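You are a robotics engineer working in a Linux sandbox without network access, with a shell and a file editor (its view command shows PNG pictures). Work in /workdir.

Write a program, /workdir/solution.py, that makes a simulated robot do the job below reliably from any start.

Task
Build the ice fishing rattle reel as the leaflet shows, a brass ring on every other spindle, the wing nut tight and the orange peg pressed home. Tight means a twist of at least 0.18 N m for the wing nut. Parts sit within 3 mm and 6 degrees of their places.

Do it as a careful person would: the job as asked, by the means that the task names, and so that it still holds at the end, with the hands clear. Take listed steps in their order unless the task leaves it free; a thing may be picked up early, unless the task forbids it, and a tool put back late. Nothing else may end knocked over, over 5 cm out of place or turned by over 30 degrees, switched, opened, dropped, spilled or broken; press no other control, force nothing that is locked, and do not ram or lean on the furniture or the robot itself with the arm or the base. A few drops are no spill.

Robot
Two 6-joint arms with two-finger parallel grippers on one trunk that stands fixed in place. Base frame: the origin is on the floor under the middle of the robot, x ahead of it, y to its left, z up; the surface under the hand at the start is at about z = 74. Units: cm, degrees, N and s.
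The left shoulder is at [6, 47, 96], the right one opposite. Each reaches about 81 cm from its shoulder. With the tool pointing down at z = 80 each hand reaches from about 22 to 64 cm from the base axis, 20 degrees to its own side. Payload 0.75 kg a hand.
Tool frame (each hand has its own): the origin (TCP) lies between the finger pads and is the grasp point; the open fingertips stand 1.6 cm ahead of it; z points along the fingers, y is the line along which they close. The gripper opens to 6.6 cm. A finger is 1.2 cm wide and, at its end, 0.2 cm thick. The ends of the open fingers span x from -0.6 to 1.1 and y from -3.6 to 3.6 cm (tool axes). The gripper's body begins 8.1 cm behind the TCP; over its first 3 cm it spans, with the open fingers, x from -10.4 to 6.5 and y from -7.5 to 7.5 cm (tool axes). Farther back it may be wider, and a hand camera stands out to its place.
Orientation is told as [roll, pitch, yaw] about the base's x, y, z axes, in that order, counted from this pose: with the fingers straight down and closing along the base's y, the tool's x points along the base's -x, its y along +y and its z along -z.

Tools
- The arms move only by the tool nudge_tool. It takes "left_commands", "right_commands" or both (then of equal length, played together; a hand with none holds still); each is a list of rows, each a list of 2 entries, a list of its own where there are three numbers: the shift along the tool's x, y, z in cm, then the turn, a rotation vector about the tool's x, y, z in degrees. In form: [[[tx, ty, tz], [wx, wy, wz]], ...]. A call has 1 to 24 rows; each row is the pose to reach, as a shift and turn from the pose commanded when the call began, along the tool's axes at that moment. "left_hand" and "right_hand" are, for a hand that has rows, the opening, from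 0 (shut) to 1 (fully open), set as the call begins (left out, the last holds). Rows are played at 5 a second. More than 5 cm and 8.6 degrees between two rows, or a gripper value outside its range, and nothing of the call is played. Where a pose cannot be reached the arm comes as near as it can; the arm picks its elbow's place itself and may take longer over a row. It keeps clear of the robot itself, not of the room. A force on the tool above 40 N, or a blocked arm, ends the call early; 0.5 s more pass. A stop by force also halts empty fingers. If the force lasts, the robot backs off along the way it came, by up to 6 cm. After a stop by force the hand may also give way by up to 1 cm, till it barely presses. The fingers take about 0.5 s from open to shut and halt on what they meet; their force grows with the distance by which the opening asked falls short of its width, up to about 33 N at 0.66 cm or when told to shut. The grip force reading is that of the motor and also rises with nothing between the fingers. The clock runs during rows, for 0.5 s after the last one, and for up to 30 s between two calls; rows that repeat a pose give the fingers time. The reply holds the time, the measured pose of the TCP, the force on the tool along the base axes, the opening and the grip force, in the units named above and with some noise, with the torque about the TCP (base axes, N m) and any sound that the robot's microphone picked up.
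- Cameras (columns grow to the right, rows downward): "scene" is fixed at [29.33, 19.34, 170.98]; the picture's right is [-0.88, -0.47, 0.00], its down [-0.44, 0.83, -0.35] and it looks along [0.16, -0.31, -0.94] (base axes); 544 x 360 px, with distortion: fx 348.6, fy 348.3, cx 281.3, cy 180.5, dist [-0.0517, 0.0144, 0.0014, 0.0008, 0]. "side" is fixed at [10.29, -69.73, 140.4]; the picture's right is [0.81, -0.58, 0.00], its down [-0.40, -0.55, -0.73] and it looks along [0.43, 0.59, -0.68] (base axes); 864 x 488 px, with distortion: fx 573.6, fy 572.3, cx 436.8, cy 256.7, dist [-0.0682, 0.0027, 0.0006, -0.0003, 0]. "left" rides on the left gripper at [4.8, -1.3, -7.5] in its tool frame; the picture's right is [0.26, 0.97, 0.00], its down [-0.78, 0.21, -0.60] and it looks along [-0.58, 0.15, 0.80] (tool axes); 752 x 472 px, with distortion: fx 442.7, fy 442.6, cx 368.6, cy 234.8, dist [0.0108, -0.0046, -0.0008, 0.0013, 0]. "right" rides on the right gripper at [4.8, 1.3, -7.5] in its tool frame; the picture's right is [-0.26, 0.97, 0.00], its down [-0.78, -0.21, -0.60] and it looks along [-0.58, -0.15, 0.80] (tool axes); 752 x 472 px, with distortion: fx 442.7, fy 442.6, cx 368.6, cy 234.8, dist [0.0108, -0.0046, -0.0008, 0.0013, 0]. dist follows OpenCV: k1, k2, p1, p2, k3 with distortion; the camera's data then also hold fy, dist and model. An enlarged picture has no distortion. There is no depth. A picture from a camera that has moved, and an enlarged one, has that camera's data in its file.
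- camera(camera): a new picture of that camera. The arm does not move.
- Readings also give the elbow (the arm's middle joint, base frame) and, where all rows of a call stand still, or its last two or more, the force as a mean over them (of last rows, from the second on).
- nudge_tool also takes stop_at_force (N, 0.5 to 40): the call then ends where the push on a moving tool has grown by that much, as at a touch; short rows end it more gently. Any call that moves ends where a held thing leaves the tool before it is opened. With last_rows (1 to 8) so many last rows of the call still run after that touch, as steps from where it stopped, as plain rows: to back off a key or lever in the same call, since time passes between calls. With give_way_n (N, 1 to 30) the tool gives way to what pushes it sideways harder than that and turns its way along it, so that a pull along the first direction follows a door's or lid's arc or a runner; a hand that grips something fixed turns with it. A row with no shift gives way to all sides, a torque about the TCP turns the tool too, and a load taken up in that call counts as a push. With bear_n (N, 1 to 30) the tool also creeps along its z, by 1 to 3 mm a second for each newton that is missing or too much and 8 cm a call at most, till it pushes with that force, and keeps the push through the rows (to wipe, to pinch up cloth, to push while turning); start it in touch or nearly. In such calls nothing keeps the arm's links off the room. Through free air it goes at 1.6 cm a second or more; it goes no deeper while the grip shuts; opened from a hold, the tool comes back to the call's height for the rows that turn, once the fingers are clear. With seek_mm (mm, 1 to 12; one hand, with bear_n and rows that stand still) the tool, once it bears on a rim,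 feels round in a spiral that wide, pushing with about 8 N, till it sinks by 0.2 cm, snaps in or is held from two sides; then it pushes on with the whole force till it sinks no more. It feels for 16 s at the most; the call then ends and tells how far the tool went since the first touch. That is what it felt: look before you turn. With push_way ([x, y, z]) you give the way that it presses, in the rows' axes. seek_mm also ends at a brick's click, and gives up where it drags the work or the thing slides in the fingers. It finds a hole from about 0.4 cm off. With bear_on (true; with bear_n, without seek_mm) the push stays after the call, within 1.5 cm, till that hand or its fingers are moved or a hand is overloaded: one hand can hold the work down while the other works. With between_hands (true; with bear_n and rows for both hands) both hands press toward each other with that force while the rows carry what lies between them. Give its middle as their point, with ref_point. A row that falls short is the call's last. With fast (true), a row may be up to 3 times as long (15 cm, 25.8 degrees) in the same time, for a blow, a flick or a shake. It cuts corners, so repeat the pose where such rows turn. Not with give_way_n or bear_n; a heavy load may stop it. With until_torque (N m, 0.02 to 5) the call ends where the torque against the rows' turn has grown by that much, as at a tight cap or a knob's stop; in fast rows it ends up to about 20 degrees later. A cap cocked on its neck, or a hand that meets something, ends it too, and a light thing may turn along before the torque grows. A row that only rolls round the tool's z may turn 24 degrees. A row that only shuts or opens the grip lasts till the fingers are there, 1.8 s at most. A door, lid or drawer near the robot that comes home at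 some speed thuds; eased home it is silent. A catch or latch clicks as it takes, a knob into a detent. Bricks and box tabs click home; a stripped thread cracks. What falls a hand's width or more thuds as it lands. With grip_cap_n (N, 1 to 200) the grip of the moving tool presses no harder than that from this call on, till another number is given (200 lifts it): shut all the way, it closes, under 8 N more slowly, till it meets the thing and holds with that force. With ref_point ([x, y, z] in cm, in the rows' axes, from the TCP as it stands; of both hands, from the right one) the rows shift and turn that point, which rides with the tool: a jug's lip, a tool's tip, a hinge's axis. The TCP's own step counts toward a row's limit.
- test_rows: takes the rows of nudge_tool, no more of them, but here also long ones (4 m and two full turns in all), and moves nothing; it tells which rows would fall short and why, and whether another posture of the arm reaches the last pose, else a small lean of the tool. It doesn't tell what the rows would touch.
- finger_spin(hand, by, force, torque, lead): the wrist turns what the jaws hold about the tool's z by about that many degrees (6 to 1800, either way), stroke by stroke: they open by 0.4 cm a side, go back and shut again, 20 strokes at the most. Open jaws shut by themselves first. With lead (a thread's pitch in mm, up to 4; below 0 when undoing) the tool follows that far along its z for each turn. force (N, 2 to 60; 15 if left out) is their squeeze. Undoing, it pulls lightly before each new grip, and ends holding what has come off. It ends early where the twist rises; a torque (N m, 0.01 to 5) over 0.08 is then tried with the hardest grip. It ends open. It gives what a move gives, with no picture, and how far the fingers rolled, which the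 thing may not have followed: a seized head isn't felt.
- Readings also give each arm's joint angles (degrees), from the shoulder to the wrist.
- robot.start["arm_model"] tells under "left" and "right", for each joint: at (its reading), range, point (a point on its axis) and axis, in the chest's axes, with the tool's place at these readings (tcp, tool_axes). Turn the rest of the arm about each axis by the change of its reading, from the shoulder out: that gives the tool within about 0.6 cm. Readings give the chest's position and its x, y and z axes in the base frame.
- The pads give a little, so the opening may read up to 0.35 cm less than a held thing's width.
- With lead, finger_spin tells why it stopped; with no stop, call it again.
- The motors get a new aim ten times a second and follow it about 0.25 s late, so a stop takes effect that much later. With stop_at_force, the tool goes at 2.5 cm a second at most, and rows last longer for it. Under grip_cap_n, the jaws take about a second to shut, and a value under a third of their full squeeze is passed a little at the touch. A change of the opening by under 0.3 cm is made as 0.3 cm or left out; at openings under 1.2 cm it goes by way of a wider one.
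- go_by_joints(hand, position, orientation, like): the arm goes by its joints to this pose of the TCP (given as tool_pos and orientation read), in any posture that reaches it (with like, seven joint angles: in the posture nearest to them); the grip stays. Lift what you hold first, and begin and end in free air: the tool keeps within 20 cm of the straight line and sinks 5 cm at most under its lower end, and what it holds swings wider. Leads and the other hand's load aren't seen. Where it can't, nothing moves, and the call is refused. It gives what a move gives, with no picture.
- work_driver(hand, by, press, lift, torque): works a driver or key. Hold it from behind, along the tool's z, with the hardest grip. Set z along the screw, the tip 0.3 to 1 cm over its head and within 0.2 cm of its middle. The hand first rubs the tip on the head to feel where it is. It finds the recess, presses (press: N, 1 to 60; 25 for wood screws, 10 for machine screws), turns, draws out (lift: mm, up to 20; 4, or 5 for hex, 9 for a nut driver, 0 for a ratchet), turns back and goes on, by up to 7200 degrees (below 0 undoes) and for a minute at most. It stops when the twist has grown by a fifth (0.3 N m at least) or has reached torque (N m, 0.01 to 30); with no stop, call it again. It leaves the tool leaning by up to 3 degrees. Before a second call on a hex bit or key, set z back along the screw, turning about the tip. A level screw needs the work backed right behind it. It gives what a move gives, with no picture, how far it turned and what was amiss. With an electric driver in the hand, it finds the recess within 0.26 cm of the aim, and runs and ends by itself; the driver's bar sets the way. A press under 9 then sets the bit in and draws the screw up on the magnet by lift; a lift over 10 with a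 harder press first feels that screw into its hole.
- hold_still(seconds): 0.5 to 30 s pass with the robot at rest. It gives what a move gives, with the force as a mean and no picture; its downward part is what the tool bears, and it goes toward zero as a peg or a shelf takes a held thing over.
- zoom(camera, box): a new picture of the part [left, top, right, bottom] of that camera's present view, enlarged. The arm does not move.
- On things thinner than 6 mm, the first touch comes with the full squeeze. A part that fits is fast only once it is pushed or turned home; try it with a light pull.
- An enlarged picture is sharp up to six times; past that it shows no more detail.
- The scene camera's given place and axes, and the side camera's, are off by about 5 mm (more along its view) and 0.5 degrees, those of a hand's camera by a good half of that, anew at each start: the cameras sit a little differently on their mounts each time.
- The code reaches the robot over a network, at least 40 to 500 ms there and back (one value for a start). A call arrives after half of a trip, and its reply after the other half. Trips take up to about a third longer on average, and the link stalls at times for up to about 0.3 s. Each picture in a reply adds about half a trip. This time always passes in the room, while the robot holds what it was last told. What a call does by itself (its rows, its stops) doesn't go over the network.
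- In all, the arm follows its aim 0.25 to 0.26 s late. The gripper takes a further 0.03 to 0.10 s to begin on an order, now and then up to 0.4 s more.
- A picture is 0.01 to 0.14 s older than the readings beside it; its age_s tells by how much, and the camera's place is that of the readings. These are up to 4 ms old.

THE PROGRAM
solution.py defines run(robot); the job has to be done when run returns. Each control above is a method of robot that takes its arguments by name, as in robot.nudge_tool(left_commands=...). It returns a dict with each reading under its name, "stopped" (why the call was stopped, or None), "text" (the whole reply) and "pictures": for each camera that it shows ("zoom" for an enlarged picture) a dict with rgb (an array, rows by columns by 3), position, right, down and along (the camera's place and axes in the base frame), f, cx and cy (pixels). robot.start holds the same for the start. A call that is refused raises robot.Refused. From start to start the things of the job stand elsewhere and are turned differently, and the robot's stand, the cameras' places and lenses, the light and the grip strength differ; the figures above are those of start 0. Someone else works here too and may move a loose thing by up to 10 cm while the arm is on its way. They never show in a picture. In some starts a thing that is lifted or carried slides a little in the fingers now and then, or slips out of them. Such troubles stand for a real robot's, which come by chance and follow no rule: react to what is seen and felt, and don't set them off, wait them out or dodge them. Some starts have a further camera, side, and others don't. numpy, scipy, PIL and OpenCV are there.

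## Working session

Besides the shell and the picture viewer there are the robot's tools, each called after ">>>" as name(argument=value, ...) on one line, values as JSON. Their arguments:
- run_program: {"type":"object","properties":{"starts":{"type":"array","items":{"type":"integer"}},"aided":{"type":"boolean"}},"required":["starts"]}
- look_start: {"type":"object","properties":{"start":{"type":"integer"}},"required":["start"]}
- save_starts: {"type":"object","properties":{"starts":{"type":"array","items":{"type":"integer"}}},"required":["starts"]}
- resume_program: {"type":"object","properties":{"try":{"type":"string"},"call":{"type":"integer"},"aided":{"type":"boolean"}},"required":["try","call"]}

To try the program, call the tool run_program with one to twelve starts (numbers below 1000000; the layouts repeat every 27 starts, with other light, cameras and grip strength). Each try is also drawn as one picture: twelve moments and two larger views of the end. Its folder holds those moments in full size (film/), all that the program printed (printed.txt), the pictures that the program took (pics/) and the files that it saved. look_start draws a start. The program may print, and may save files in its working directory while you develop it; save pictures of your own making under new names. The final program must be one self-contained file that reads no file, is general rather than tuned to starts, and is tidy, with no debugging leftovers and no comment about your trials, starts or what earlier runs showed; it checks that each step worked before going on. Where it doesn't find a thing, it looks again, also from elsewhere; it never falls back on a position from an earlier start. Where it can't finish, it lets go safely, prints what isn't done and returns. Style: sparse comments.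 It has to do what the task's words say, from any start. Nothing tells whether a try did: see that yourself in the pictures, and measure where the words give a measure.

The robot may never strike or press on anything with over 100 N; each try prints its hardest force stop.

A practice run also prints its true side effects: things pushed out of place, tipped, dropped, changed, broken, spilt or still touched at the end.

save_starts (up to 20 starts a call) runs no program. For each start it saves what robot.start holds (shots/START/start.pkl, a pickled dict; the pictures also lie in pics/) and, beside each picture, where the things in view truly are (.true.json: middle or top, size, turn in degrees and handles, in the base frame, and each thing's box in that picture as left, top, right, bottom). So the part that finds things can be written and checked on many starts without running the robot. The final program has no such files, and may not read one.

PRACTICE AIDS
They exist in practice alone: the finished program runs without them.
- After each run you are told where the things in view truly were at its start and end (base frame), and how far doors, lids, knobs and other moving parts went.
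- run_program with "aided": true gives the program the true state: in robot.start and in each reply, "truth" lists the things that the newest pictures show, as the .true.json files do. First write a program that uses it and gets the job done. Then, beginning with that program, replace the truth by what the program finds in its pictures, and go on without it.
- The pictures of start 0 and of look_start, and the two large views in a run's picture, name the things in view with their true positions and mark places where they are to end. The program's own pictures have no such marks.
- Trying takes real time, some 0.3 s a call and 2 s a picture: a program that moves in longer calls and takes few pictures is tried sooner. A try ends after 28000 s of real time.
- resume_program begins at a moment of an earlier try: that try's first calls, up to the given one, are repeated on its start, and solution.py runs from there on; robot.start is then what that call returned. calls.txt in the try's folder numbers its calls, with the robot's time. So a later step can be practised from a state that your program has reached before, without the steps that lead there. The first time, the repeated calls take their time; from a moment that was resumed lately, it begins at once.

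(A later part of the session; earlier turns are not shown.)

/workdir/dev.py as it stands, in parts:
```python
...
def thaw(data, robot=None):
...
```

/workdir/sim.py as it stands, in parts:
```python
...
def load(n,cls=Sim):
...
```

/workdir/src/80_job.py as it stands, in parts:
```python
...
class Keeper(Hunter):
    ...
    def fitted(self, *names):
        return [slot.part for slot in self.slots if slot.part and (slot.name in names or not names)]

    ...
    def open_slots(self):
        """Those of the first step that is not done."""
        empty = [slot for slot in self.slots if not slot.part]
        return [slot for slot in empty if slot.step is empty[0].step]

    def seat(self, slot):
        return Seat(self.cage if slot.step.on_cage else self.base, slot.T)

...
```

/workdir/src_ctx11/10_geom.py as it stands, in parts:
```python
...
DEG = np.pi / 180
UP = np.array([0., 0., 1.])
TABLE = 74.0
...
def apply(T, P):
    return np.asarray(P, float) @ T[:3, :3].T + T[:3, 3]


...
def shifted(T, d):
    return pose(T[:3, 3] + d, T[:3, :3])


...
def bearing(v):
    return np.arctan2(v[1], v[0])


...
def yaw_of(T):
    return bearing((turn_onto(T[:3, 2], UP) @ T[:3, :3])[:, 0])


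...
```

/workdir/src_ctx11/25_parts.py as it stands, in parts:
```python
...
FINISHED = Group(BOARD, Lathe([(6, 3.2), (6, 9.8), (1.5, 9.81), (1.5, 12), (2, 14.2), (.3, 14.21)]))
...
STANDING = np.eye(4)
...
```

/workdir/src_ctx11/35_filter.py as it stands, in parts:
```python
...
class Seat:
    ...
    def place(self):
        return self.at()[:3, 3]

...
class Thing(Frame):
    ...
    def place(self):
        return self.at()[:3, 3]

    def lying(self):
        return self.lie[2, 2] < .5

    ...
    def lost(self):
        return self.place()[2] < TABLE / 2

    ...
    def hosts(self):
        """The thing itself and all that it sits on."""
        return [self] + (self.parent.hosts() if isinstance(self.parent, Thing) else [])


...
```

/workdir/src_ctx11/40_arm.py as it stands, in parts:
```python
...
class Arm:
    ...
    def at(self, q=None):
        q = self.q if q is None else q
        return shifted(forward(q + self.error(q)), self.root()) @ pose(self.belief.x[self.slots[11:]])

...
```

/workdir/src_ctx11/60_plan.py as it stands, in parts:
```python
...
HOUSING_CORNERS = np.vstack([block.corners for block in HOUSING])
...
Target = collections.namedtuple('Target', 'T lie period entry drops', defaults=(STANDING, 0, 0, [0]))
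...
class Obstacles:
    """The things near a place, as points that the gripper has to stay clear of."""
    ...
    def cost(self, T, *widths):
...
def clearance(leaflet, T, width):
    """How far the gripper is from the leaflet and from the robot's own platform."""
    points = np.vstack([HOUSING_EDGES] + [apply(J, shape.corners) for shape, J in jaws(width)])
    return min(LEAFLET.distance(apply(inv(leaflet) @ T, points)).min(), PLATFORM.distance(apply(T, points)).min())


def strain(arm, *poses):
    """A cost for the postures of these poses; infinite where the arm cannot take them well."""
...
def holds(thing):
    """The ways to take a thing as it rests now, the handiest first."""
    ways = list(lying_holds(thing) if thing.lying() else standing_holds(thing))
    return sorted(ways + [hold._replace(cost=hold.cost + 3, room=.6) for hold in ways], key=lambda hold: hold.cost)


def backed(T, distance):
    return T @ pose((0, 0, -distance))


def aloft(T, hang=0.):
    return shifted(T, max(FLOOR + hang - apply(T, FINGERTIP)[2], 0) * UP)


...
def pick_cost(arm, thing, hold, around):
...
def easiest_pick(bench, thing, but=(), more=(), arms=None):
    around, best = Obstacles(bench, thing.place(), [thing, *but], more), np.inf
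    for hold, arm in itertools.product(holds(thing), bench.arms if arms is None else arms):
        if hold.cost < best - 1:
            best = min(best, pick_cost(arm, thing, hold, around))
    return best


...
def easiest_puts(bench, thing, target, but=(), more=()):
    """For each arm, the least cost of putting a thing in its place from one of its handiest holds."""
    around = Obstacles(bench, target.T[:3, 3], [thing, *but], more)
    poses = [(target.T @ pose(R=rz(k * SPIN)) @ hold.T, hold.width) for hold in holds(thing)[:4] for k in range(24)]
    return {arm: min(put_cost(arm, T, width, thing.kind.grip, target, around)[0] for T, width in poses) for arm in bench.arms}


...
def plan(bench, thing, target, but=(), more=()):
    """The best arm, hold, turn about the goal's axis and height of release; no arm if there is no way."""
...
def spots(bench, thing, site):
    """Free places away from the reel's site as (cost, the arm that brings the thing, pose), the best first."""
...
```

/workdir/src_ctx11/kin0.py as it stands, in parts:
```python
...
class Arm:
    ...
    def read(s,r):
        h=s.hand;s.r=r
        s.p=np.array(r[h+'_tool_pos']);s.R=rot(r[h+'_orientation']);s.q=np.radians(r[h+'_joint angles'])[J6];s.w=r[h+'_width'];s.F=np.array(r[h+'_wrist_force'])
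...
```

```bash
cd /workdir; cat src/70_moves.py
```

```text
# ---------------------------------------------------------------- picking and placing

class Worker(Surveyor):
    def __init__(self, robot):
        super().__init__(robot)
        self.busy = self.helper = None
        self.tried = []
        self.far_camera = Frame(self.belief, None, np.eye(4), np.zeros(6))

    def dislike(self, thing, arm, hold):
        """A cost for taking a thing much as it was taken before."""
        R = (thing.at() @ hold.T)[:3, :3]
        return sum(1.2 for t, a, old in self.tried if t is thing and a is arm and np.linalg.norm(logm(old.T @ R)) < .3)

    def travel(self, arm, goal, opening=None):
        if opening and opening > arm.width + .5 and arm.tip()[2] < FLOOR - 1:
            arm.glide(aloft(arm.at()), 2.5)
        here = arm.at()
        if np.linalg.norm((here - goal)[:2, 3]) < 1 and np.abs(arm.joints(goal) - arm.q).max() < 30 * DEG:
            return arm.glide(goal, 2.5, opening=opening)
        hang = max(arm.hang(here), arm.hang(goal))
        for rise in (0, 5, 10):
            up, above = (aloft(T, hang) for T in (here, goal))
            start, end = (arm.joints(T) for T in (up, above))
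            swing = arm.arc(start, end, FLOOR + hang + rise)
            if not self.leaflet or min(clearance(self.leaflet.at(), arm.at(q), FULL_OPENING) for q in swing) > 1:
                break
        self.belief.loosen(arm.slots, arm.DOUBT * .04)
        arm.follow(arm.line(here, up, 2.5) + swing + arm.line(above, goal, 2.5), opening)

    def park(self, arm):
        self.travel(arm, pose([26, 52 * arm.sign, 102], facing(20 * DEG * arm.sign, 0)))

    def dismiss(self):
        if self.helper:
            self.park(self.helper)
        self.helper = None

    def use(self, arm):
        if arm is not self.busy:
            self.dismiss()
            if self.busy:
                self.park(self.busy)
        self.busy = arm

    def nearest_arm(self, place):
        return min(self.arms, key=lambda arm: np.linalg.norm(place - arm.shoulder))

    def face(self, arm, target, distance, turn, tilt, thing=None):
        """Points the hand's camera at a place, from where the thing shows well; tells whether there is such a view."""
        self.use(arm)
        around, radial, q = Obstacles(self, target), bearing(target - arm.shoulder), arm.q
        views = [(viewpoint(target, radial + turn + a, t, distance), .5 * a * a + 3 * (t - tilt) ** 2)
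                 for a in np.arange(-4, 5) * 20 * DEG for t in TILTS]
        views = sorted(((cost + strain(arm, T, aloft(T)), k, T) for k, (T, cost) in enumerate(views)))
        best = np.inf, None
        for cost, _, T in views:
            if cost >= best[0]:
                break
            cost += around.cost(T, FULL_OPENING)
            if cost < best[0]:
                arm.q = arm.joints(T)
                hidden = over(3, self.shown(arm.first, arm.camera, thing)) if thing else 0
                best = min(best, (cost + hidden, T), key=lambda view: view[0])
        arm.q = q
        if best[0] < np.inf:
            self.travel(arm, best[1], opening=FULL_OPENING)
        return best[0] < np.inf

    def inspect(self, arm, target, distance, things, turn=0., tilt=15 * DEG):
        """Looks at these things from where the first of them shows well."""
        return self.see(arm, *things) if self.face(arm, target, distance, turn, tilt, things[0]) else [False] * len(things)

    def verify(self, thing):
        """Takes a close look at where a thing is thought to be."""
        middle, distance = apply(thing.at(), thing.shape.skin.mean(0)), 28 if thing in self.holders else 22
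        return any(self.inspect(self.nearest_arm(middle), middle, distance, thing.hosts()[:2], turn)[0] for turn in (.7, -.7))

    def post(self, place):
        """The idle arm goes to where its camera looks across at this place."""
        arm = self.helper = next(a for a in self.arms if a is not self.busy)
        way, distance = bearing(place - arm.shoulder), np.linalg.norm((place - arm.shoulder)[:2])
        radius = np.clip(distance - 28, 25, 36)
        tilt = np.arctan2(distance - radius + 8, 103 - place[2]) - 33 * DEG
        self.travel(arm, pose(arm.shoulder + radius * heading(way) + 2 * UP, facing(way, tilt)), opening=FULL_OPENING)

    def watch_from_afar(self, things):
        """The idle arm sees how these things stand to each other."""
        if not self.helper:
            self.post(np.mean([t.place() for t in things], axis=0))
        self.far_camera.put(self.helper.camera, np.eye(4), spread(.15, .15, .3, .3))
        return self.read(self.snapshot(self.helper, things), self.far_camera, things)

    def pick(self, thing, way, lift=1.6):
        arm, hold = way.arm, way.hold
        wide, bias = min(hold.width + hold.room, FULL_OPENING), np.zeros(3)
        self.use(arm)
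        self.tried.append((thing, arm, (thing.at() @ hold.T)[:3, :3]))
        view = backed(thing.at() @ hold.T, stand_off(thing))
        self.travel(arm, view, opening=FULL_OPENING if thing.name in ('disc', 'reel arm') else wide)
        if not self.see(arm, thing)[0]:
            self.dismiss()
            if not self.inspect(arm, thing.place(), 22, thing.hosts()[:2], tilt=0)[0]:
                raise Trouble(f'the {thing.name} is not where it was', thing)
            self.travel(arm, backed(thing.at() @ hold.T, stand_off(thing)), opening=wide)
        for _ in range(3):
            T = shifted(thing.at() @ hold.T, bias - hold.sink * UP)
            near = backed(T, 2)
            stopped = arm.follow(arm.line(arm.at(), near, 1.5) + arm.line(near, T, .5), opening=wide, free=False)
            miss = arm.tip() - apply(thing.at() @ hold.T, FINGERTIP)
            miss[2] += np.clip(-miss[2], 0, hold.sink)
            TRACE('note', '  land', miss, level=1 if np.linalg.norm(miss) > .25 else 1.2)
            if stopped or np.linalg.norm(miss) < .25 and miss[2] < (.08 if hold.sink else .25):
                break
            bias -= .5 * miss.clip(-.4, .4) * (miss[2] < .4)
        if stopped or np.linalg.norm(miss) > .6:
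            raise Trouble(f'the fingers did not get to the {thing.name}')
        held = inv(arm.at()) @ thing.at()
        arm.grip(0)
        TRACE('note', '  gripped', thing.name, arm.width, offset(inv(hold.T), held)[:3], level=1.2)
        if abs(arm.width - hold.width + .15) > .4:
            raise Trouble(f'the fingers did not close on the {thing.name}', thing)
        held[1, 3] -= apply(held @ hold.T, FINGERTIP)[1]
        on_reel = self.base in thing.hosts()[1:]
        thing.put(arm, held, spread(.15, .12, 3, 3 if thing.period else 0))
        arm.load = thing
        arm.glide(shifted(arm.at(), lift * UP), .5, free=False)
        if on_reel:
            self.jostle()

    def look_in_hand(self, arm, marks=()):
        """Finds the held part anew, and with it what it is to go on; tells which of them were found."""
        part = arm.load
        part.loosen(spread(.15, .15, 2.5, 1.5 if part.period else 0))
        found = self.see(arm, part, *marks)
        return [found[0] or self.see(arm, part)[0], *found[1:]]

    def lower(self, arm, seat, height, step, bias=0., **options):
        """Brings the held part to a height over its seat; gives where its foot then is, from that point."""
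        goal = seat.at() @ at_height(height)
        arm.glide(shifted(goal, bias) @ inv(arm.load.local()), step, **options)
        miss = arm.load.place() - goal[:3, 3]
        TRACE('note', f'  lower {height:.2f}', miss, level=1.2)
        return miss

    def hover(self, arm, seat, entry, marks, twice=False):
        """Brings the held part over its seat, and sees how the two stand to each other."""
        part = arm.load
        self.travel(arm, seat.at() @ at_height(entry + 2.2) @ inv(part.local()))
        held, *found = self.look_in_hand(arm, marks)
        if not held:
            raise Trouble(f'the {part.name} is not held as it was', part)
        TRACE('note', '  doubt', part.name, round(self.belief.doubt(seat, part), 3), found, level=1)
        seen = any(f and seat.parent in mark.hosts() for f, mark in zip(found, marks))
        if twice or not seen or self.belief.doubt(seat, part) > .1:
            if not seen:
                self.jostle()
            found = self.watch_from_afar([part, *marks])[1:]
            if not (seen or any(f and seat.parent in mark.hosts() for f, mark in zip(found, marks))):
                raise Trouble(f'the {seat.parent.name} is not where it was', seat.parent)
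            TRACE('note', '  doubt far', round(self.belief.doubt(seat, part), 3), level=1)

    def line_up(self, arm, seat, height):
        """Stops with the held part just over its seat; gives the aim's correction with which that came right."""
        bias = np.zeros(3)
        for _ in range(4):
            miss = self.lower(arm, seat, height, .5, bias)
            bias -= .4 * miss * [1, 1, 0]
            if np.linalg.norm(miss[:2]) < .17:
                break
            self.lower(arm, seat, height + 1.2, .6, free=False)
        return bias

    def enter(self, arm, seat, entry, depth, marks):
        """Starts the held part into or onto its seat; pressing down pushes outward, so it aims a little inward."""
        part, inward = arm.load, -heading(bearing(seat.place() - arm.shoulder))
        limit = depth - (.25 if part.name == 'peg' else .42)
        for attempt in range(4):
            self.hover(arm, seat, entry, marks, part.name == 'disc' or attempt > 0)
            bias = self.line_up(arm, seat, entry + .5) + .08 * inward
            short = self.lower(arm, seat, entry - depth, .3, bias, free=False)[2]
            TRACE('note', '  enter', part.name, attempt, round(short, 2), level=1)
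            if short < limit or self.feel(arm, seat, entry - depth, bias, inward, limit):
                return
            self.lower(arm, seat, entry + 1.6, .6, free=False)
        raise Trouble(f'the {part.name} did not go on', part)

    def feel(self, arm, seat, height, bias, inward, limit):
        """Slides the part round on what it bears on; tells whether it sank to within the limit of this height."""
        part = arm.load
        here = start = shifted(seat.at() @ at_height(height), bias) @ inv(part.local())
        self.jostle()
        for angle in np.arange(5) * np.pi / 2:
            goal = shifted(start, .3 * inward + .6 * rz(angle) @ inward)
            arm.follow(arm.line(here, goal, .25), free=False)
            here, T = goal, inv(seat.at()) @ part.at()
            TRACE('note', '    feel', T[:3, 3] - height * UP, level=1)
            if T[2, 3] < height + limit:
                self.belief.update(seat, part, pose(T[2, 3] * UP, T[:3, :3]), np.diag([300., 300, 0, 0, 0, 0]))
                self.lower(arm, seat, height, .3, free=False)
                return True
        return False

    def jostle(self):
        """Whatever touches the reel may shift it and turn its cage."""
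        self.base.loosen(spread(.15, 0, 0, 1))
        if self.cage:
            self.cage.loosen(spread(0, 0, .1, 2))

    def release(self, arm, parent, T, doubt, lie=STANDING):
        part, arm.load = arm.load, None
        part.put(parent, T, doubt, lie)
        arm.grip(min(arm.width + 1.05, FULL_OPENING), rows=2)

    def set_down(self, arm, goal, lie):
        """Lays the held part on the bench."""
        part = arm.load
        self.dismiss()
        self.travel(arm, goal @ at_height(2.5) @ lie @ inv(part.local()))
        self.look_in_hand(arm)
        arm.glide(goal @ at_height(-.05) @ lie @ inv(part.local()), .5, free=False)
        T = part.at() @ inv(lie)
        self.release(arm, None, upright(*T[:2, 3], TABLE, yaw_of(T)), spread(.4, .02, .1, 5), lie)
        arm.glide(shifted(arm.at(), 2.5 * UP), .8, free=False)

    def shift(self, part, site, outlook=lambda double: 0, limit=np.inf):
        """Moves a part to a free place, if that and outlook, the cost of using it there, stay under the limit."""
        lies = part.kind.lies[:1 + (part.lying() or isinstance(part.parent, Arm))]
        ways = [(lie, turn, 2 * np.pi) for lie in lies if lie is not STANDING for turn in (90, -90, 55, -55, 125, -125)]
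        ways += [(lie, 0, 0) for lie in lies if lie is STANDING]
        best, double = (np.inf, None, None, None), copy.copy(part)
        for (cost, _, spot), (lie, turn, period) in itertools.product(spots(self, part, site), ways):
            double.parent, double.base, double.lie = None, spot @ pose(R=rz(turn * DEG)), lie
            cost += 5 * (lie is not lies[0])
            later = outlook(double) if cost + 2 < best[0] else np.inf
            if later < limit:
                way = plan(self, part, Target(double.base, lie, period))
                if way.cost + later < limit and cost + way.cost + 2 * later < best[0]:
                    best = cost + way.cost + 2 * later, way, double.base @ pose(R=rz(way.turn)), lie
                    TRACE('keep')
        _, way, goal, lie = best
        if way:
            TRACE('kept')
            TRACE('note', 'SHIFT', LOG['plan'], 'to', goal[:2, 3], 'standing' if lie is STANDING else 'lying')
            if not way.arm.load:
                self.pick(part, way)
            self.set_down(way.arm, goal, lie)
        return bool(way)

    def put_aside(self, arm):
        """Lays the held part on the bench, if need be just as it hangs."""
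        part, T = arm.load, arm.at()
        if part is not self.base:
            if self.shift(part, self.base.at()):
                return
            spot = next(spot for _, bring, spot in spots(self, part, self.base.at()) if bring is arm)[:3, 3]
            T = pose(spot + 10 * UP, facing(bearing(spot - arm.shoulder), 0))
            self.travel(arm, T)
        lowest = apply(T @ part.local(), part.shape.skin)[:, 2].min()
        arm.glide(shifted(T, (TABLE + .1 - lowest) * UP), .5, free=False)
        self.release(arm, None, part.at(), np.zeros(6))
        part.lose()

    def let_go(self):
        arm = self.busy
        if arm and arm.load:
            self.put_aside(arm)
        elif arm:
            arm.grip(min(arm.width + 1.5, FULL_OPENING))

    def carry_reel(self, site, way):
        """Carries the reel arm by its axle, just clear of what it passes over."""
        arm, base = way.arm, self.base
        self.pick(base, way)
        swing = arm.arc(arm.q, arm.joints(site @ at_height(1.6) @ inv(base.local())), 0)
        swept = cKDTree(np.vstack([apply(arm.at(q) @ base.local(), BOARD.skin)[:, :2] for q in swing]))
        passed = np.vstack([apply(t.at(), t.shape.skin) for t in self.things if base not in t.hosts()])
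        lift = np.r_[passed[swept.query(passed[:, :2])[0] < 1.5, 2] - TABLE, 0].max() + 4
        start = arm.at()
        arm.glide(shifted(start, (lift - 1.6) * UP), .8)
        base.loosen(spread(.3, .3, 8, 3))
        level = self.see(arm, base)[0] and lean(base.at()) < 11 * DEG
        TRACE('note', '  reel lifted: lean', round(lean(base.at()) / DEG, 1), level)
        if not level and sum(t is base for t, _, _ in self.tried) < 4:
            arm.glide(shifted(start, -1.6 * UP), .5, free=False)
            self.release(arm, None, upright(*base.place()[:2], TABLE, yaw_of(base.at())), spread(.8, .02, .1, 8))
            raise Trouble('the reel arm does not hang level', base)
        for _ in range(2):
            goal = site @ at_height(lift) @ inv(base.local())
            if np.abs(offset(arm.at(), goal)[3:]).max() > 6 * DEG or np.linalg.norm((arm.at() - goal)[:3, 3]) > 1:
                if strain(arm, goal) < np.inf:
                    arm.follow(arm.arc(arm.q, arm.joints(goal), arm.tip()[2] - .5))
                    base.loosen(spread(.3, .3, 4, 25))
                    self.see(arm, base)
            TRACE('note', '  reel in hand: lift', round(lift, 1), 'lean', round(lean(base.at()) / DEG, 1), base.place(), round(yaw_of(base.at()) / DEG))
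        arm.glide(upright(*site[:3, 3], yaw_of(base.at())) @ inv(base.local()), .5, free=False)
        self.release(arm, None, upright(*base.place()[:2], TABLE, yaw_of(base.at())), spread(.5, .02, .1, 20))
        arm.glide(shifted(arm.at(), 3 * UP), .8, free=False)
```

```bash
cd /workdir; cat > t.py <<'E'
from lib import *
call,pic,b=thaw(open('runs/068_start357/ck_307.pkl','rb').read())
for t in b.things: print(t.name, t.place().round(1), t.parent and getattr(t.parent,'name','arm'), 'lying' if t.lying() else '', t.lost(), round(yaw_of(t.at())/DEG))
nut=b.parts['wing nut'][0]
print(b.edge, nut.at().round(2))
around=Obstacles(b,nut.place(),[nut])
res=[]
for hold in holds(nut):
    for arm in b.arms:
        T=nut.at()@hold.T
        view=backed(T,5)
        res.append((strain(arm,T), strain(arm,T,view,aloft(view),aloft(T,.5)), around.cost(T,hold.width,hold.width+hold.room), clearance(b.leaflet.at(),T,hold.width+hold.room), arm.side, round(np.arccos(-T[2,2])/DEG), round(bearing(T[:3,2])/DEG)))
print(len(res), sum(r[0]<np.inf for r in res), sum(r[1]<np.inf for r in res), sum(r[2]<np.inf for r in res))
for r in sorted([r for r in res if r[0]<np.inf],key=lambda r:-r[3])[:25]: print(r)
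E
python t.py; cat src/40_arm.py | sed -n 1,110p; sed -n 40,79p src/25_parts.py
```

```text
reel arm [36.3  9.3 74. ] None  False -95
disc [36.3  9.2 82.8] disc  False 29
disc [36.3  9.3 77.2] reel arm  False -90
rack [ 37.3 -24.3  74. ] None  False 65
tray [ 22.4 -14.3  74. ] None  False -64
peg [ 49.1 -36.2  74.8] None lying False 37
spindle [32.5 11.5 77.3] disc  False 0
spindle [36.3 13.7 77.3] disc  False -165
spindle [32.5  7.1 77.2] disc  False 75
spindle [40.1  7.  77.3] disc  False 60
spindle [40.1 11.4 77.3] disc  False -30
spindle [36.3  4.9 77.3] disc  False 45
spacer [36.3  9.3 76.1] reel arm  False -35
sleeve [36.3  9.2 79.6] reel arm  False 100
ring [36.2  4.9 78. ] disc  False 105
ring [40.1 11.4 78.1] disc  False -90
ring [32.4 11.5 78.2] disc  False -15
washer [36.3  9.2 85.2] reel arm  False -140
collar [36.3  9.3 85.5] reel arm  False -125
wing nut [20.3 -0.5 74. ] None  False 108
19.36363636363636 [[-0.31 -0.95  0.   20.31]
 [ 0.95 -0.31  0.   -0.49]
 [-0.    0.    1.   74.  ]
 [ 0.    0.    0.    1.  ]]
416 292 276 4
(np.float64(0.6910770249795305), np.float64(0.6910770249795305), inf, np.float64(2.7366165516049605), 'left', 49, -162)
(np.float64(0.6910770249795305), np.float64(0.6910770249795305), inf, np.float64(2.611593142689948), 'left', 49, -162)
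(np.float64(0.6550525165320019), np.float64(0.6550525165320019), inf, np.float64(2.4916931850856763), 'left', 46, -162)
(np.float64(0.6550525165320019), np.float64(0.6550525165320019), inf, np.float64(2.3666697761706637), 'left', 46, -162)
(np.float64(0.6297314508611365), np.float64(0.6297314508611365), inf, np.float64(2.2415531669543185), 'left', 43, -162)
(np.float64(0.2075329184539356), np.float64(0.2075329184539356), inf, np.float64(2.2284794529485694), 'left', 40, -162)
(np.float64(0.2075329184539356), np.float64(0.2075329184539356), inf, np.float64(2.2104578012811764), 'left', 40, -162)
(np.float64(0.6297314508611365), np.float64(0.6297314508611365), inf, np.float64(2.116529758039306), 'left', 43, -162)
(np.float64(0.6033950029957084), np.float64(0.6033950029957084), inf, np.float64(1.9868821136135644), 'left', 40, -162)
(np.float64(2.208674837457113), inf, inf, np.float64(1.9868821136135644), 'right', 40, -162)
(np.float64(0.6033950029957084), np.float64(0.6033950029957084), inf, np.float64(1.8618587046985517), 'left', 40, -162)
(np.float64(2.208674837457113), inf, inf, np.float64(1.8618587046985517), 'right', 40, -162)
(np.float64(0.5573588577323366), np.float64(0.5573588577323366), np.float64(1.4114326652355769), np.float64(1.5306468427558535), 'left', 35, -162)
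(np.float64(1.145255231868739), np.float64(4.979652344309005), np.float64(1.4114326652355769), np.float64(1.5306468427558535), 'right', 35, -162)
(np.float64(0.5573588577323366), np.float64(0.5573588577323366), np.float64(1.6694471903346941), np.float64(1.4056234338408409), 'left', 35, -162)
(np.float64(1.145255231868739), np.float64(4.979652344309005), np.float64(1.6694471903346941), np.float64(1.4056234338408409), 'right', 35, -162)
(np.float64(0.4892217308632203), np.float64(0.4892217308632203), inf, np.float64(0.7375557297070401), 'left', 28, -162)
(np.float64(0.604225666271283), np.float64(0.8030208108418361), inf, np.float64(0.7375557297070401), 'right', 28, -162)
(np.float64(0.4892217308632203), np.float64(0.4892217308632203), inf, np.float64(0.6125323207920275), 'left', 28, -162)
(np.float64(0.604225666271283), np.float64(0.8030208108418361), inf, np.float64(0.6125323207920275), 'right', 28, -162)
(np.float64(0.1852293030387695), np.float64(0.1852293030387695), inf, np.float64(0.470352294021918), 'left', 30, -162)
(np.float64(0.3335796410100123), np.float64(1.9148058111757353), inf, np.float64(0.470352294021918), 'right', 30, -162)
(np.float64(0.1852293030387695), np.float64(0.1852293030387695), inf, np.float64(0.470352294021918), 'left', 30, -162)
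(np.float64(0.3335796410100123), np.float64(1.9148058111757353), inf, np.float64(0.470352294021918), 'right', 30, -162)
(np.float64(0.4090817542887736), np.float64(0.4090817542887736), inf, np.float64(-0.17314453645334282), 'left', 20, -162)
# ---------------------------------------------------------------- arms

UPPER_ARM, FOREARM, WRIST, BEND = 30.58, 30.0, 19.97, 11.23 * DEG
LOWEST = np.array([-120, -60, 28, -150, 7, -168]) * DEG
HIGHEST = np.array([120, 70, 150, 150, 120, 168]) * DEG
FINGERS_DOWN = np.diag([-1., 1, -1])


def forward(q):
    """The tool's pose from the shoulder."""
    turn = rz(q[0])
    fore = turn @ ry(q[1] + q[2])
    R = fore @ rz(q[3]) @ ry(q[4]) @ rz(q[5])
    return pose(turn @ ry(q[1] + BEND)[:, 2] * UPPER_ARM + fore[:, 2] * FOREARM + R[:, 2] * WRIST, R)


def backward(T):
    w = T[:3, 3] - WRIST * T[:3, 2]
    d, line = np.linalg.norm(w), np.arctan2(np.hypot(w[0], w[1]), w[2])
    a = np.arccos(np.clip((UPPER_ARM ** 2 + d * d - FOREARM ** 2) / (2 * UPPER_ARM * d), -1, 1))
    b = np.arccos(np.clip((FOREARM ** 2 + d * d - UPPER_ARM ** 2) / (2 * FOREARM * d), -1, 1))
    M = (rz(bearing(w)) @ ry(line + b)).T @ T[:3, :3]
    return np.array([bearing(w), line - a - BEND, a + b + BEND, np.arctan2(M[1, 2], M[0, 2]),
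                     np.arccos(np.clip(M[2, 2], -1, 1)), np.arctan2(M[2, 1], -M[2, 0])])


def loads(q):
    """Gravity's torque on each joint, roughly from -1 to 1."""
    upper, s, c = np.sin(q[1] + BEND), np.sin(q[1] + q[2]), np.cos(q[1] + q[2])
    hand = s * np.cos(q[4]) + c * np.cos(q[3]) * np.sin(q[4])
    return np.array([0, .55 * upper + .35 * s + .1 * hand, .78 * s + .22 * hand, -s * np.sin(q[3]) * np.sin(q[4]),
                     c * np.sin(q[4]) + s * np.cos(q[3]) * np.cos(q[4]), 0])


def margin(q, ease=0.):
    """How far a posture is from the joints' limits, and from within ease of a stretched elbow or a straight wrist."""
    return min((q - LOWEST - [0, 0, ease, 0, ease, 0]).min(), (HIGHEST - q).min())


class Arm:
    """One arm. q is what its joints read; at() is where the tool truly is, as far as the filter knows."""
    DOUBT = np.r_[np.array([1, 1, 1, 2, 2, 2, .6, .6, .8, .8]) * DEG, .2, .12, .08, .2]
    SAG = np.array([0, 1.45, .62, .4, .2, 0]) * DEG
    PLAY = np.array([[.12, .35, .35, .24, .22, .25], [0, .65, 0, 0, 0, 0]]) * DEG
    STIFFNESS = np.array([16000, 16000, 16000, 2000, 2000, 2000])

    def __init__(self, robot, side, belief, pair):
        self.robot, self.side, self.belief, self.pair = robot, side, belief, pair
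        self.sign = 1 if side == 'left' else -1
        self.shoulder = np.array([6., 47 * self.sign, 96])
        self.slots = belief.add(len(self.DOUBT))
        belief.loosen(self.slots, self.DOUBT)
        self.trim = np.zeros((2, 6))
        self.take(robot.start)
        self.aim = None
        self.first = Picture(robot.start['pictures'][side])
        self.mount = inv(self.read) @ self.first.T
        self.camera = Frame(belief, self, self.mount, spread(.2, .45, .25, .25))
        self.load, self.snapped = None, False

    def take(self, reply):
        roll, pitch, yaw = np.array(reply[self.side + '_orientation']) * DEG
        self.read = pose(reply[self.side + '_tool_pos'], rz(yaw) @ ry(pitch) @ expm([roll, 0, 0]) @ FINGERS_DOWN)
        self.q = backward(shifted(self.read, -self.shoulder))
        self.width, self.reply = reply[self.side + '_width'], reply

    def error(self, q):
        x = self.belief.x[self.slots]
        return x[:6] + np.r_[0, x[6:10], 0] * loads(q)

    def root(self):
        return self.shoulder + self.belief.x[self.slots[10]] * UP

    def at(self, q=None):
        q = self.q if q is None else q
        return shifted(forward(q + self.error(q)), self.root()) @ pose(self.belief.x[self.slots[11:]])

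    def chain(self):
        return list(self.slots)

    def joints(self, T):
        q = backward(shifted(T @ pose(-self.belief.x[self.slots[11:]]), -self.root()))
        return q - self.error(q - self.error(q))

    def picture(self, box=None):
        if box is None:
            picture = Picture(self.robot.camera(camera=self.side)['pictures'][self.side])
        else:
            picture = Picture(self.robot.zoom(camera=self.side, box=box)['pictures']['zoom'])
        self.q = backward(shifted(picture.T @ inv(self.mount), -self.shoulder))
        return picture

    def anchor(self):
        """Rows count from the commanded pose; this makes that pose known again."""
        self.aim = shifted(forward(self.q + self.lead(self.q, 0)), self.shoulder)
        M = self.aim[:3, :3] @ FINGERS_DOWN
        angles = np.array([np.arctan2(M[2, 1], M[2, 2]), -np.arcsin(M[2, 0]), bearing(M[:, 0])]) / DEG
        with contextlib.suppress(self.robot.Refused):
            self.take(self.robot.go_by_joints(hand=self.side, position=self.aim[:3, 3].tolist(), orientation=angles.tolist(),
                                              like=list(self.reply[self.side + '_joint angles'])))

    def play(self, aims, opening=None, **options):
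        """Commands these joint angles, one after another; tells why the arm stopped early, if it did."""
        last = self.aimed()
        poses = [self.aim]
        for q in aims:
            turn = (23.5 if np.abs(q - last)[:5].max() < 1e-6 else 8.2) * DEG
            for n in itertools.count(int(np.abs(q - last).max() / turn) + 1):
                between = [shifted(forward(p), self.shoulder) for p in np.linspace(last, q, n + 1)]
                steps = np.array([offset(a, b).reshape(2, 3) for a, b in zip(between, between[1:])])
NUT = Group(Lathe([(.9, 0), (.765, 1.02)], [(.435, 0), (.435, 1.02)]),
            *[Block([(s * x, y, z) for x, z in WING for y in (-.16, .16)], 6) for s in (1, -1)])
PEG = Lathe([(.27, 0), (.4, .16), (.4, 1.399), (.8, 1.4), (.8, 3.6), (.4, 4), (.4, 4.4), (.8, 4.8), (.8, 5.1),
             (.63, 5.25)])
RACK = box((-6, 6), (-4, 4), (0, 2.2))
TRAY = Group(box((-1.85, 8.15), (-2.2, 2.2), (0, 1.2)), box((-1.65, 6.15), (-.67, .67), (1.2, 2)),
             box((8.15, 12.15), (-2.2, 2.2), (0, 2.8)))

RACK_SEATS = [pose((x, y, 1.3)) for x in (-4, 0, 4) for y in (-2.2, 2.2)]
TRAY_SEATS = {'washer': pose((0, 0, 2)), 'collar': pose((4.5, 0, 2))}
LEAFLET = Block([(x, y, z) for y in (-21.5, 21.5) for x, z in ((0, 0), (15, 28), (22, 28), (22, 0))])
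PLATFORM = box((-20, 18.3), (-62, 62), (80, 86.3))

FINISHED = Group(BOARD, Lathe([(6, 3.2), (6, 9.8), (1.5, 9.81), (1.5, 12), (2, 14.2), (.3, 14.21)]))


def on_side(radius, length):
    return at_height(radius) @ pose(R=ry(np.pi / 2)) @ at_height(-length / 2)


STANDING = np.eye(4)
# grip: how high above the part's foot the fingertips take it; period: the turn after which it looks the same;
# lies: the ways in which it can rest on the bench, the steadiest first
Kind = collections.namedtuple('Kind', 'name shape colour width grip period lies', defaults=('', 0, 0, 0, [STANDING]))
KINDS = {k.name: k for k in (
    Kind('reel arm', BASE, 'tan', .8, 6.5, 2 * np.pi),
    Kind('disc', DISC, 'tan', 3, 1.15, np.pi / 3),
    Kind('rack', RACK, 'tan', period=np.pi),
    Kind('tray', TRAY, 'tan', period=2 * np.pi),
    Kind('peg', PEG, 'red', 1.6, 2.4, lies=[on_side(.8, PEG.high), STANDING]),
    Kind('spindle', SPINDLE, 'green', 1.4, 3.5, lies=[on_side(.7, SPINDLE.high), STANDING]),
    Kind('spacer', SPACER, 'white', 2.2, .1, lies=[STANDING, on_side(1.1, SPACER.high)]),
    Kind('sleeve', SLEEVE, 'black', 2.6, 1.2, lies=[STANDING, on_side(1.3, SLEEVE.high)]),
    Kind('ring', RING, 'brass', 2.3, .1, lies=[STANDING, on_side(1.15, RING.high)]),
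    Kind('washer', WASHER, 'red', 2.8, -.55),
    Kind('collar', COLLAR, 'steel', 2.2, -.55),
    Kind('wing nut', NUT, 'steel', 3.9, .15, np.pi,
         [STANDING] + [pose((-1, 0, .88), ry(97 * DEG) @ rz(a * DEG)) for a in (71, 109)]))}
```

```bash
cd /workdir; cat > t.py <<'E'
from lib import *
for ck in (22,293,307):
    call,pic,b=thaw(open('runs/068_start357/ck_%d.pkl'%ck,'rb').read())
    nut=b.parts['wing nut'][0]
    spare=[t for t in b.spare() if b.base not in t.hosts()]
    but=[b.base,*b.fitted(),*spare]
    print(ck,nut.place(),round(yaw_of(nut.at())/DEG), easiest_pick(b,nut,spare), easiest_pick(b,nut,but), easiest_pick(b,nut,but,[(FINISHED,b.base.at())]), easiest_pick(b,nut))
around=Obstacles(b,nut.place(),[nut])
for hold in holds(nut):
    for arm in b.arms:
        c=pick_cost(arm,nut,hold,around)
        T=nut.at()@hold.T
        if around.cost(T,hold.width,hold.width+hold.room)<np.inf:
            print(arm.side,c,hold.width,hold.room,[round(around.cost(s,hold.width,hold.width+hold.room),1) for s in (T, backed(T, 2.5), backed(T,5), shifted(T, 2.5 * UP), shifted(T, 6 * UP))])
slot=b.open_slots()[0];step=slot.step
target = Target(b.seat(slot).at(), STANDING, 0, step.entry, step.drops)
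print(plan(b,nut,target))
print(easiest_puts(b,nut,target))
for cost,arm,spot in spots(b,nut,b.base.at())[:12]:
    print(round(cost,1),arm.side,spot[:2,3],plan(b,nut,Target(spot,STANDING,0)).cost)
E
python t.py; grep -n "wing nut" runs/068_start357/printed.txt | head -3; sed -n 1,39p src/25_parts.py
```

```text
22 [20.01 -0.57 74.  ] 108 inf inf inf inf
293 [20.33 -0.5  74.  ] 108 inf inf inf inf
307 [20.31 -0.49 74.  ] 108 inf inf inf inf
left inf 3.9 1.4 [np.float64(1.7), inf, inf, np.float64(3.0), inf]
right inf 3.9 1.4 [np.float64(1.7), inf, inf, np.float64(3.0), inf]
left inf 3.9 0.6 [np.float64(1.4), inf, inf, np.float64(2.7), inf]
right inf 3.9 0.6 [np.float64(1.4), inf, inf, np.float64(2.7), inf]
Plan(cost=inf, arm=None, hold=None, turn=0, drop=0)
{<lib.Arm object at 0x7fc96e233490>: np.float64(0.000344587462257484), <lib.Arm object at 0x7fc96df9a690>: np.float64(2.15335846140446)}
1.1 left [44.36 28.  ] inf
1.4 left [48.36 34.  ] inf
1.5 left [48.36 42.  ] inf
2.1 right [ 42.36 -42.  ] inf
2.2 right [26.36 -6.  ] inf
2.3 left [26.36 -6.  ] inf
2.3 right [ 44.36 -12.  ] inf
4.8 right [26.36 -4.  ] inf
6.4 left [ 30.36 -12.  ] inf
7.7 left [26.36  2.  ] inf
7.8 right [26.36  4.  ] inf
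9.2 right [ 30.36 -12.  ] inf
1:there is no way to put the wing nut on; looking again
2:there is no way to put the wing nut on; looking again
3:there is no way to put the wing nut on; looking again
def section(xs, ys, z):
    return list(itertools.product(xs, ys, [z]))


FULL_OPENING = 6.6
FINGERTIP = np.array([.27, 0, 1.6])
FINGER = Block(section((-.23, .77), (0, .2), 1.6) + section((-1.92, 1.76), (.48, 2.3), -3.3), 5)
KNUCKLE = Block(section((-1.92, 1.76), (.48, 2.3), -3.3) + section((-2.7, 2.9), (.6, 2.7), -4.6)
                + section((-2.7, 2.9), (.7, 2.7), -5.8) + section((-2, 2), (.8, 2.7), -7.3))
HOUSING = [box((-2, 2.1), (-7.5, 7.5), (-9.8, -7.2)), box((2, 6.5), (-2.4, 2.4), (-9.4, -7)),
           box((-4.2, 3.2), (-4, 4), (-23, -8.3)),
           Block([(x, y, z) for y in (-2.7, 2.7)
                  for x, z in ((-10.3, -9.1), (-11.5, -11.6), (-7.5, -13.7), (-4, -11), (-4, -13.3))])]


def jaws(width, shapes=(FINGER, KNUCKLE)):
    return [(shape, pose((0, s * width / 2, 0), np.diag([1, s, 1]))) for s in (1, -1) for shape in shapes]


def at_height(z):
    return pose((0, 0, z))


TAIL = 14.8
BOARD = Block([x * heading(0) + r * heading(a) + z * UP for x, r, n in ((0, 5.5, 48), (15, 2.2, 18))
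               for a in np.arange(n) * 2 * np.pi / n for z in (.22, 2)], 2.5, slack=.15)
AXLE = Lathe([(.39, 2), (.39, 11.25), (.4, 12.85), (.3, 13)])
SOCKET = Pit([(.415, 1.88), (.535, 2)])
BASE = Group(BOARD, AXLE, (SOCKET, pose((TAIL, 0, 0))))
SPACER = tube(1.1, .44, 1.2, .05, .1)
DISC = Lathe([(6, 0), (6, 1), (1.5, 1.001), (1.5, 2.35), (1.45, 2.4)], bore(.44, 2.4, .1), bore(.44, 1, .12))
SLEEVE = tube(1.3, .44, 3.15, .05, .1)
SPINDLE = Lathe([(.25, 0), (.4, .15), (.4, .899), (.6, .9), (.7, 1), (.7, 5.4), (.6, 5.5), (.4, 5.501), (.4, 6.25),
                 (.25, 6.4)])
RING = tube(1.15, .82, 1.2, .05, .08)
WASHER = tube(1.4, .44, .4, .04, .06)
COLLAR = tube(1.1, .44, .5, .04, .08)
BOSS = 1.7
WING = [(.84, .16), (1.2, .2), (1.91, 1.12), (1.96, 1.7), (1.61, 1.98), (1.11, 1.75), (.65, 1)]
```

```bash
cd /workdir; cat > t.py <<'E'
from lib import *
call,pic,b=thaw(open('runs/068_start357/ck_22.pkl','rb').read())
nut=b.parts['wing nut'][0]
spare=[t for t in b.spare() if b.base not in t.hosts()]
but=[b.base,*b.fitted(),*spare]
around=Obstacles(b,nut.place(),[nut,*but])
for hold in holds(nut):
    if hold.room<1: continue
    T=nut.at()@hold.T
    st=[strain(a,T,backed(T,5),aloft(backed(T,5)),aloft(T,.15)) for a in b.arms]
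    cl=[clearance(b.leaflet.at(),s,hold.width+hold.room) for s in (T, backed(T, 2.5), backed(T,5), shifted(T, 2.5 * UP), shifted(T, 6 * UP))]
    if cl[0]>-.5:
        print(hold.width,'tilt',round(np.arccos(-T[2,2])/DEG), 'dir',round(bearing(T[:3,2])/DEG),'x',T[:3,0].round(1),np.round(st,1),np.round(cl,1),round(apply(T, HOUSING_CORNERS)[:, 2].min() - TABLE,1),[round(around.cost(s,hold.width,hold.width+hold.room),1) for s in (T, backed(T, 2.5), backed(T,5), shifted(T, 2.5 * UP), shifted(T, 6 * UP))])
E
python t.py | sed 's/np.float64//g'; grep -n "def facing" -A6 src/10_geom.py; python - <<'E'
import json,glob
for f in sorted(glob.glob('/workdir/shots/6/pics/*scene*.true.json')):
    d=json.load(open(f))
    for t in (d if isinstance(d,list) else d.get('things',d)): print(t)
E
```

```text
3.9 tilt 28 dir -162 x [ 0.8  0.3 -0.5] [0.5 0.7] [0.4 1.5 2.6 0.4 0.4] 5.1 [inf, (1.0), (0.0), inf, inf]
3.9 tilt 35 dir -162 x [ 0.8  0.2 -0.6] [0.6 3.9] [1.2 2.5 3.2 1.2 0.5] 3.9 [(1.8), (0.0), (0.0), (1.8), inf]
3.9 tilt 40 dir -162 x [ 0.7  0.2 -0.6] [0.6 inf] [1.6 3.1 3.5 1.6 0.5] 3.1 [(0.8), (0.0), (0.0), (0.8), inf]
3.9 tilt 43 dir -162 x [ 0.7  0.2 -0.7] [0.6 inf] [1.9 3.3 3.7 1.9 0.5] 2.5 [(0.4), (0.0), (0.0), (0.4), inf]
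3.9 tilt 46 dir -162 x [ 0.7  0.2 -0.7] [0.7 inf] [2.1 3.4 3.9 2.1 0.5] 2.0 [(0.1), (0.0), (0.0), (0.1), inf]
3.9 tilt 49 dir -162 x [ 0.6  0.2 -0.8] [0.7 inf] [2.4 3.5 4.1 2.4 0.5] 1.5 [(0.3), (0.0), (0.0), (0.0), inf]
3.9 tilt 30 dir -162 x [-0.8 -0.3  0.5] [0.2 1. ] [0.2 1.4 2.8 0.9 0.4] 4.4 [inf, (1.3), (0.0), inf, inf]
3.9 tilt 40 dir -162 x [-0.7 -0.2  0.6] [0.2 inf] [1.9 3.3 3.5 1.9 0.5] 1.9 [(0.3), (0.0), (0.0), (0.3), inf]
119:def facing(azimuth, tilt):
120-    """Tool axes: fingers down, then tipped forward by tilt toward the azimuth."""
121-    return rz(azimuth) @ ry(np.pi - tilt)
122-
123-
{'name': 'reel arm', 'centre': [36.6, 3.5, 80.5], 'size': [22.7, 11.0, 13.0], 'yaw': -94.0, 'tilt': 0, 'foot_top_z': [74.0, 87.0], 'box': [237, 177, 295, 237]}
{'name': 'nylon spacer', 'centre': [49.2, 1.9, 74.6], 'size': [2.2, 2.2, 1.2], 'yaw': -76.0, 'tilt': 0, 'foot_top_z': [74.0, 75.2], 'box': [235, 177, 241, 184]}
{'name': 'reel disc', 'centre': [31.2, 26.0, 75.2], 'size': [12.0, 12.0, 2.4], 'yaw': -142.0, 'tilt': 0, 'foot_top_z': [74.0, 76.4], 'box': [215, 256, 241, 295]}
{'name': 'reel disc', 'centre': [48.1, 23.6, 75.2], 'size': [12.0, 12.0, 2.4], 'yaw': 92.0, 'tilt': 0, 'foot_top_z': [74.0, 76.4], 'box': [176, 217, 217, 257]}
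{'name': 'hub sleeve', 'centre': [24.9, 3.6, 75.6], 'size': [2.6, 2.6, 3.2], 'yaw': -100.0, 'tilt': 0, 'foot_top_z': [74.0, 77.1], 'box': [295, 223, 304, 234]}
{'name': 'cage spindle', 'centre': [37.4, -19.8, 78.5], 'size': [1.4, 1.4, 6.4], 'yaw': -114.0, 'tilt': 0, 'foot_top_z': [75.3, 81.7], 'box': [309, 138, 314, 149]}
{'name': 'cage spindle', 'centre': [41.5, -21.6, 78.5], 'size': [1.4, 1.4, 6.4], 'yaw': -114.0, 'tilt': 0, 'foot_top_z': [75.3, 81.7], 'box': [302, 127, 307, 138]}
{'name': 'cage spindle', 'centre': [35.8, -23.4, 78.5], 'size': [1.4, 1.4, 6.4], 'yaw': -114.0, 'tilt': 0, 'foot_top_z': [75.3, 81.7], 'box': [320, 133, 325, 143]}
{'name': 'cage spindle', 'centre': [39.8, -25.2, 78.5], 'size': [1.4, 1.4, 6.4], 'yaw': -114.0, 'tilt': 0, 'foot_top_z': [75.3, 81.7], 'box': [313, 121, 318, 132]}
{'name': 'cage spindle', 'centre': [34.2, -27.1, 78.5], 'size': [1.4, 1.4, 6.4], 'yaw': -114.0, 'tilt': 0, 'foot_top_z': [75.3, 81.7], 'box': [331, 127, 337, 138]}
{'name': 'cage spindle', 'centre': [38.2, -28.9, 78.5], 'size': [1.4, 1.4, 6.4], 'yaw': -114.0, 'tilt': 0, 'foot_top_z': [75.3, 81.7], 'box': [323, 116, 329, 127]}
{'name': 'rattle ring', 'centre': [51.6, 11.0, 74.6], 'size': [2.3, 2.3, 1.2], 'yaw': -90.0, 'tilt': 0, 'foot_top_z': [74.0, 75.2], 'box': [210, 193, 218, 202]}
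{'name': 'rattle ring', 'centre': [51.0, -4.2, 74.6], 'size': [2.3, 2.3, 1.2], 'yaw': 2.0, 'tilt': 0, 'foot_top_z': [74.0, 75.2]}
{'name': 'rattle ring', 'centre': [52.7, -22.1, 74.6], 'size': [2.3, 2.3, 1.2], 'yaw': 128.0, 'tilt': 0, 'foot_top_z': [74.0, 75.2], 'box': [273, 114, 280, 123]}
{'name': 'drag washer', 'centre': [22.9, -14.4, 76.2], 'size': [2.8, 2.8, 0.4], 'yaw': -65.0, 'tilt': 0, 'foot_top_z': [76.0, 76.4], 'box': [335, 181, 344, 190]}
{'name': 'steel collar', 'centre': [24.8, -18.5, 76.2], 'size': [2.2, 2.2, 0.5], 'yaw': -65.0, 'tilt': 0, 'foot_top_z': [76.0, 76.5], 'box': [338, 169, 346, 175]}
```

```bash
cd /workdir; for s in 33 303 330 357; do grep -H "MOUNT wing nut\|SHIFT wing" runs/*_start$s/log.txt; done; echo; grep -h "MOUNT\|SHIFT" runs/06[0-8]*/log.txt | grep -o "[a-z ]* ([0-9]*,[-0-9]*)" | awk -F'[(,]' '$2<=23' | sort | uniq -c | sort -k1 -n -r | head -30; grep -n "no way" runs/06*/log.txt | cut -c1-120 | awk -F: '{print $1}' | uniq -c; grep -n "edge" src/[0-9]*.py | cut -c1-200
```

```text
runs/054_start330/log.txt:SHIFT wing nut (20,-1) l tilt 41 w 3.9+0.6 hc 3.4 drop 0 cost 5.3 to [57.82 42.  ] standing
runs/054_start330/log.txt:MOUNT wing nut (58,42) l tilt 10 w 3.9+1.4 hc 0.0 drop 0 cost 0.5

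      1  washer (23,-14)
      1  spacer (23,9)
      1  ring (23,-13)
      8 runs/068_start357/log.txt
src/20_models.py:49:    def edges(self, eye):
src/20_models.py:96:    def edges(self, eye):
src/20_models.py:103:    """The mouth of a blind hole: it shows an edge and hides nothing."""
src/20_models.py:112:    def edges(self, eye):
src/20_models.py:134:    def edges(self, eye):
src/20_models.py:135:        found = [(shape.edges(apply(inv(T), eye)), T) for shape, T in self.members]
src/30_vision.py:37:        """The edge points of a shape at T that are in sight, and their directions."""
src/30_vision.py:39:        P, D = shape.edges(eye)
src/30_vision.py:52:        """Offset and strength of the picture's edges along each point's normal."""
src/30_vision.py:63:        """The edge strength that grain alone gives."""
src/30_vision.py:68:        """Slides the outline of each guess over the picture; gives (guess, pose), the best on its edges first."""
src/30_vision.py:97:        """Draws the outline onto the picture's edges, starting at T, under a prior of covariance spread.
src/30_vision.py:99:        Gives the pose, the information that the edges hold about it, and the share of the outline that was met;
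src/30_vision.py:130:        """The share of the outline that lies on edges, in the direction in which it is least, and the outline's length."""
src/50_bench.py:51:        full = (~thing.shape.hides(thing.shape.edges(eye)[0], eye)).sum()
src/55_survey.py:81:def find_edge(picture):
src/55_survey.py:116:        self.leaflet = self.edge = self.cage = None
src/55_survey.py:146:        taken[int((FAR[0] - self.edge + 3) * SCALE):] = 1
src/55_survey.py:182:            self.leaflet, self.edge = Seat(self.scene, inv(self.scene.at()) @ find_leaflet(view)), find_edge(view)
src/60_plan.py:196:    x, y = np.meshgrid(np.arange(bench.edge + 3, 58, step), np.arange(-50, 50, step))
src/60_plan.py:223:    usable = (near < 56.5) & (left < 69) & (right < 66.5) & (axles[:, 0] > max(bench.edge + 4.5, 27))
src/60_plan.py:230:    cost += over(max(bench.edge + 5, 27.5), tail[..., 0]) ** 2 + 9 * over(5, LEAFLET.distance(apply(inv(bench.leaflet.at()), tail)))
src/60_plan.py:258:                                       2 * (points[:, 0] - max(bench.edge, 22) - size)))
src/75_hunt.py:54:        """Keeps a picture with its camera's pose, and marks the pixels at which the known things have their edges."""
src/75_hunt.py:67:        """Points near a place at which the part could rest and all views show strange edges; each with the best view."""
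src/75_hunt.py:90:        """Draws a part from this pose onto the strange edges of all views; gives how well and how fully it meets them."""
src/75_hunt.py:109:        """Finds a part, resting anyhow near a place, from the edges that nothing else accounts for."""
src/80_job.py:226:                          (self.strays(), self.clear), (self.wedged(), self.straighten),
src/80_job.py:318:    def wedged(self):
src/80_job.py:325:        """Stands a wedged spindle up and lowers it; pulled at, it would take the disc along."""
src/80_job.py:326:        part, slot = self.wedged()[0]
src/80_job.py:330:            raise Trouble('the wedged spindle cannot be reached', part)grep: runs/*_start33/log.txt: No such file or directory
```

```bash
cd /workdir; for s in 351 352 353 354 355 356 358 359 360 361 362; do echo "-- $s"; grep "tight?\|did not come" runs/068_start$s/log.txt | cut -c1-100; done
```

```text
-- 351
  tight? twist 0.30 cage 1 nut -28 force 11
  tight? twist 0.38 cage 1 nut -41 force 11
-- 352
  tight? twist 0.29 cage 1 nut 79 force 11
  tight? twist 0.36 cage 0 nut 67 force 11
-- 353
  tight? twist 0.28 cage 2 nut 162 force 11
  tight? twist 0.38 cage 0 nut 150 force 11
-- 354
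  tight? twist 0.28 cage 1 nut -80 force 11
  tight? twist 0.36 cage 1 nut -92 force 11
-- 355
  tight? twist 0.00 cage 0 nut -123 force 11
  tight? twist 0.04 cage 0 nut -123 force 11
  tight? twist 0.04 cage -1 nut -123 force 11
  tight? twist 0.02 cage 0 nut -123 force 11
  tight? twist 0.29 cage 3 nut -156 force 11
  tight? twist 0.23 cage 6 nut -156 force 11
  tight? twist 0.32 cage 5 nut -157 force 11
  tight? twist 0.13 cage 0 nut -157 force 11
  tight? twist 0.27 cage 2 nut -158 force 11
  tight? twist 0.26 cage 3 nut -158 force 11
  tight? twist 0.00 cage 0 nut -158 force 11
  tight? twist 0.07 cage 0 nut -158 force 11
the wing nut did not come tight; looking again
  tight? twist 0.22 cage 1 nut -163 force 11
  tight? twist 0.02 cage 0 nut -163 force 11
  tight? twist 0.35 cage 4 nut -163 force 11
  tight? twist 0.09 cage 0 nut -164 force 11
  tight? twist 0.06 cage 0 nut -164 force 11
  tight? twist 0.00 cage 0 nut -164 force 11
  tight? twist 0.04 cage 0 nut -164 force 11
  tight? twist 0.06 cage 0 nut -164 force 11
  tight? twist 0.10 cage -1 nut -164 force 11
  tight? twist 0.08 cage 0 nut -164 force 11
  tight? twist 0.07 cage 0 nut -164 force 11
  tight? twist 0.11 cage 0 nut -164 force 11
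the wing nut did not come tight; looking again
  tight? twist 0.36 cage 0 nut -168 force 11
-- 356
  tight? twist 0.32 cage 1 nut -137 force 11
  tight? twist 0.37 cage 1 nut -146 force 11
-- 358
  tight? twist 0.24 cage 1 nut -4 force 11
  tight? twist 0.39 cage 1 nut -15 force 11
-- 359
  tight? twist 0.34 cage 1 nut -141 force 11
  tight? twist 0.36 cage 0 nut -154 force 11
-- 360
  tight? twist 0.29 cage 1 nut 94 force 11
  tight? twist 0.36 cage 0 nut 82 force 11
-- 361
  tight? twist 0.25 cage 1 nut -101 force 11
  tight? twist 0.39 cage 1 nut -115 force 11
-- 362
  tight? twist 0.30 cage 1 nut 174 force 11
  tight? twist 0.37 cage 0 nut 162 force 11
```

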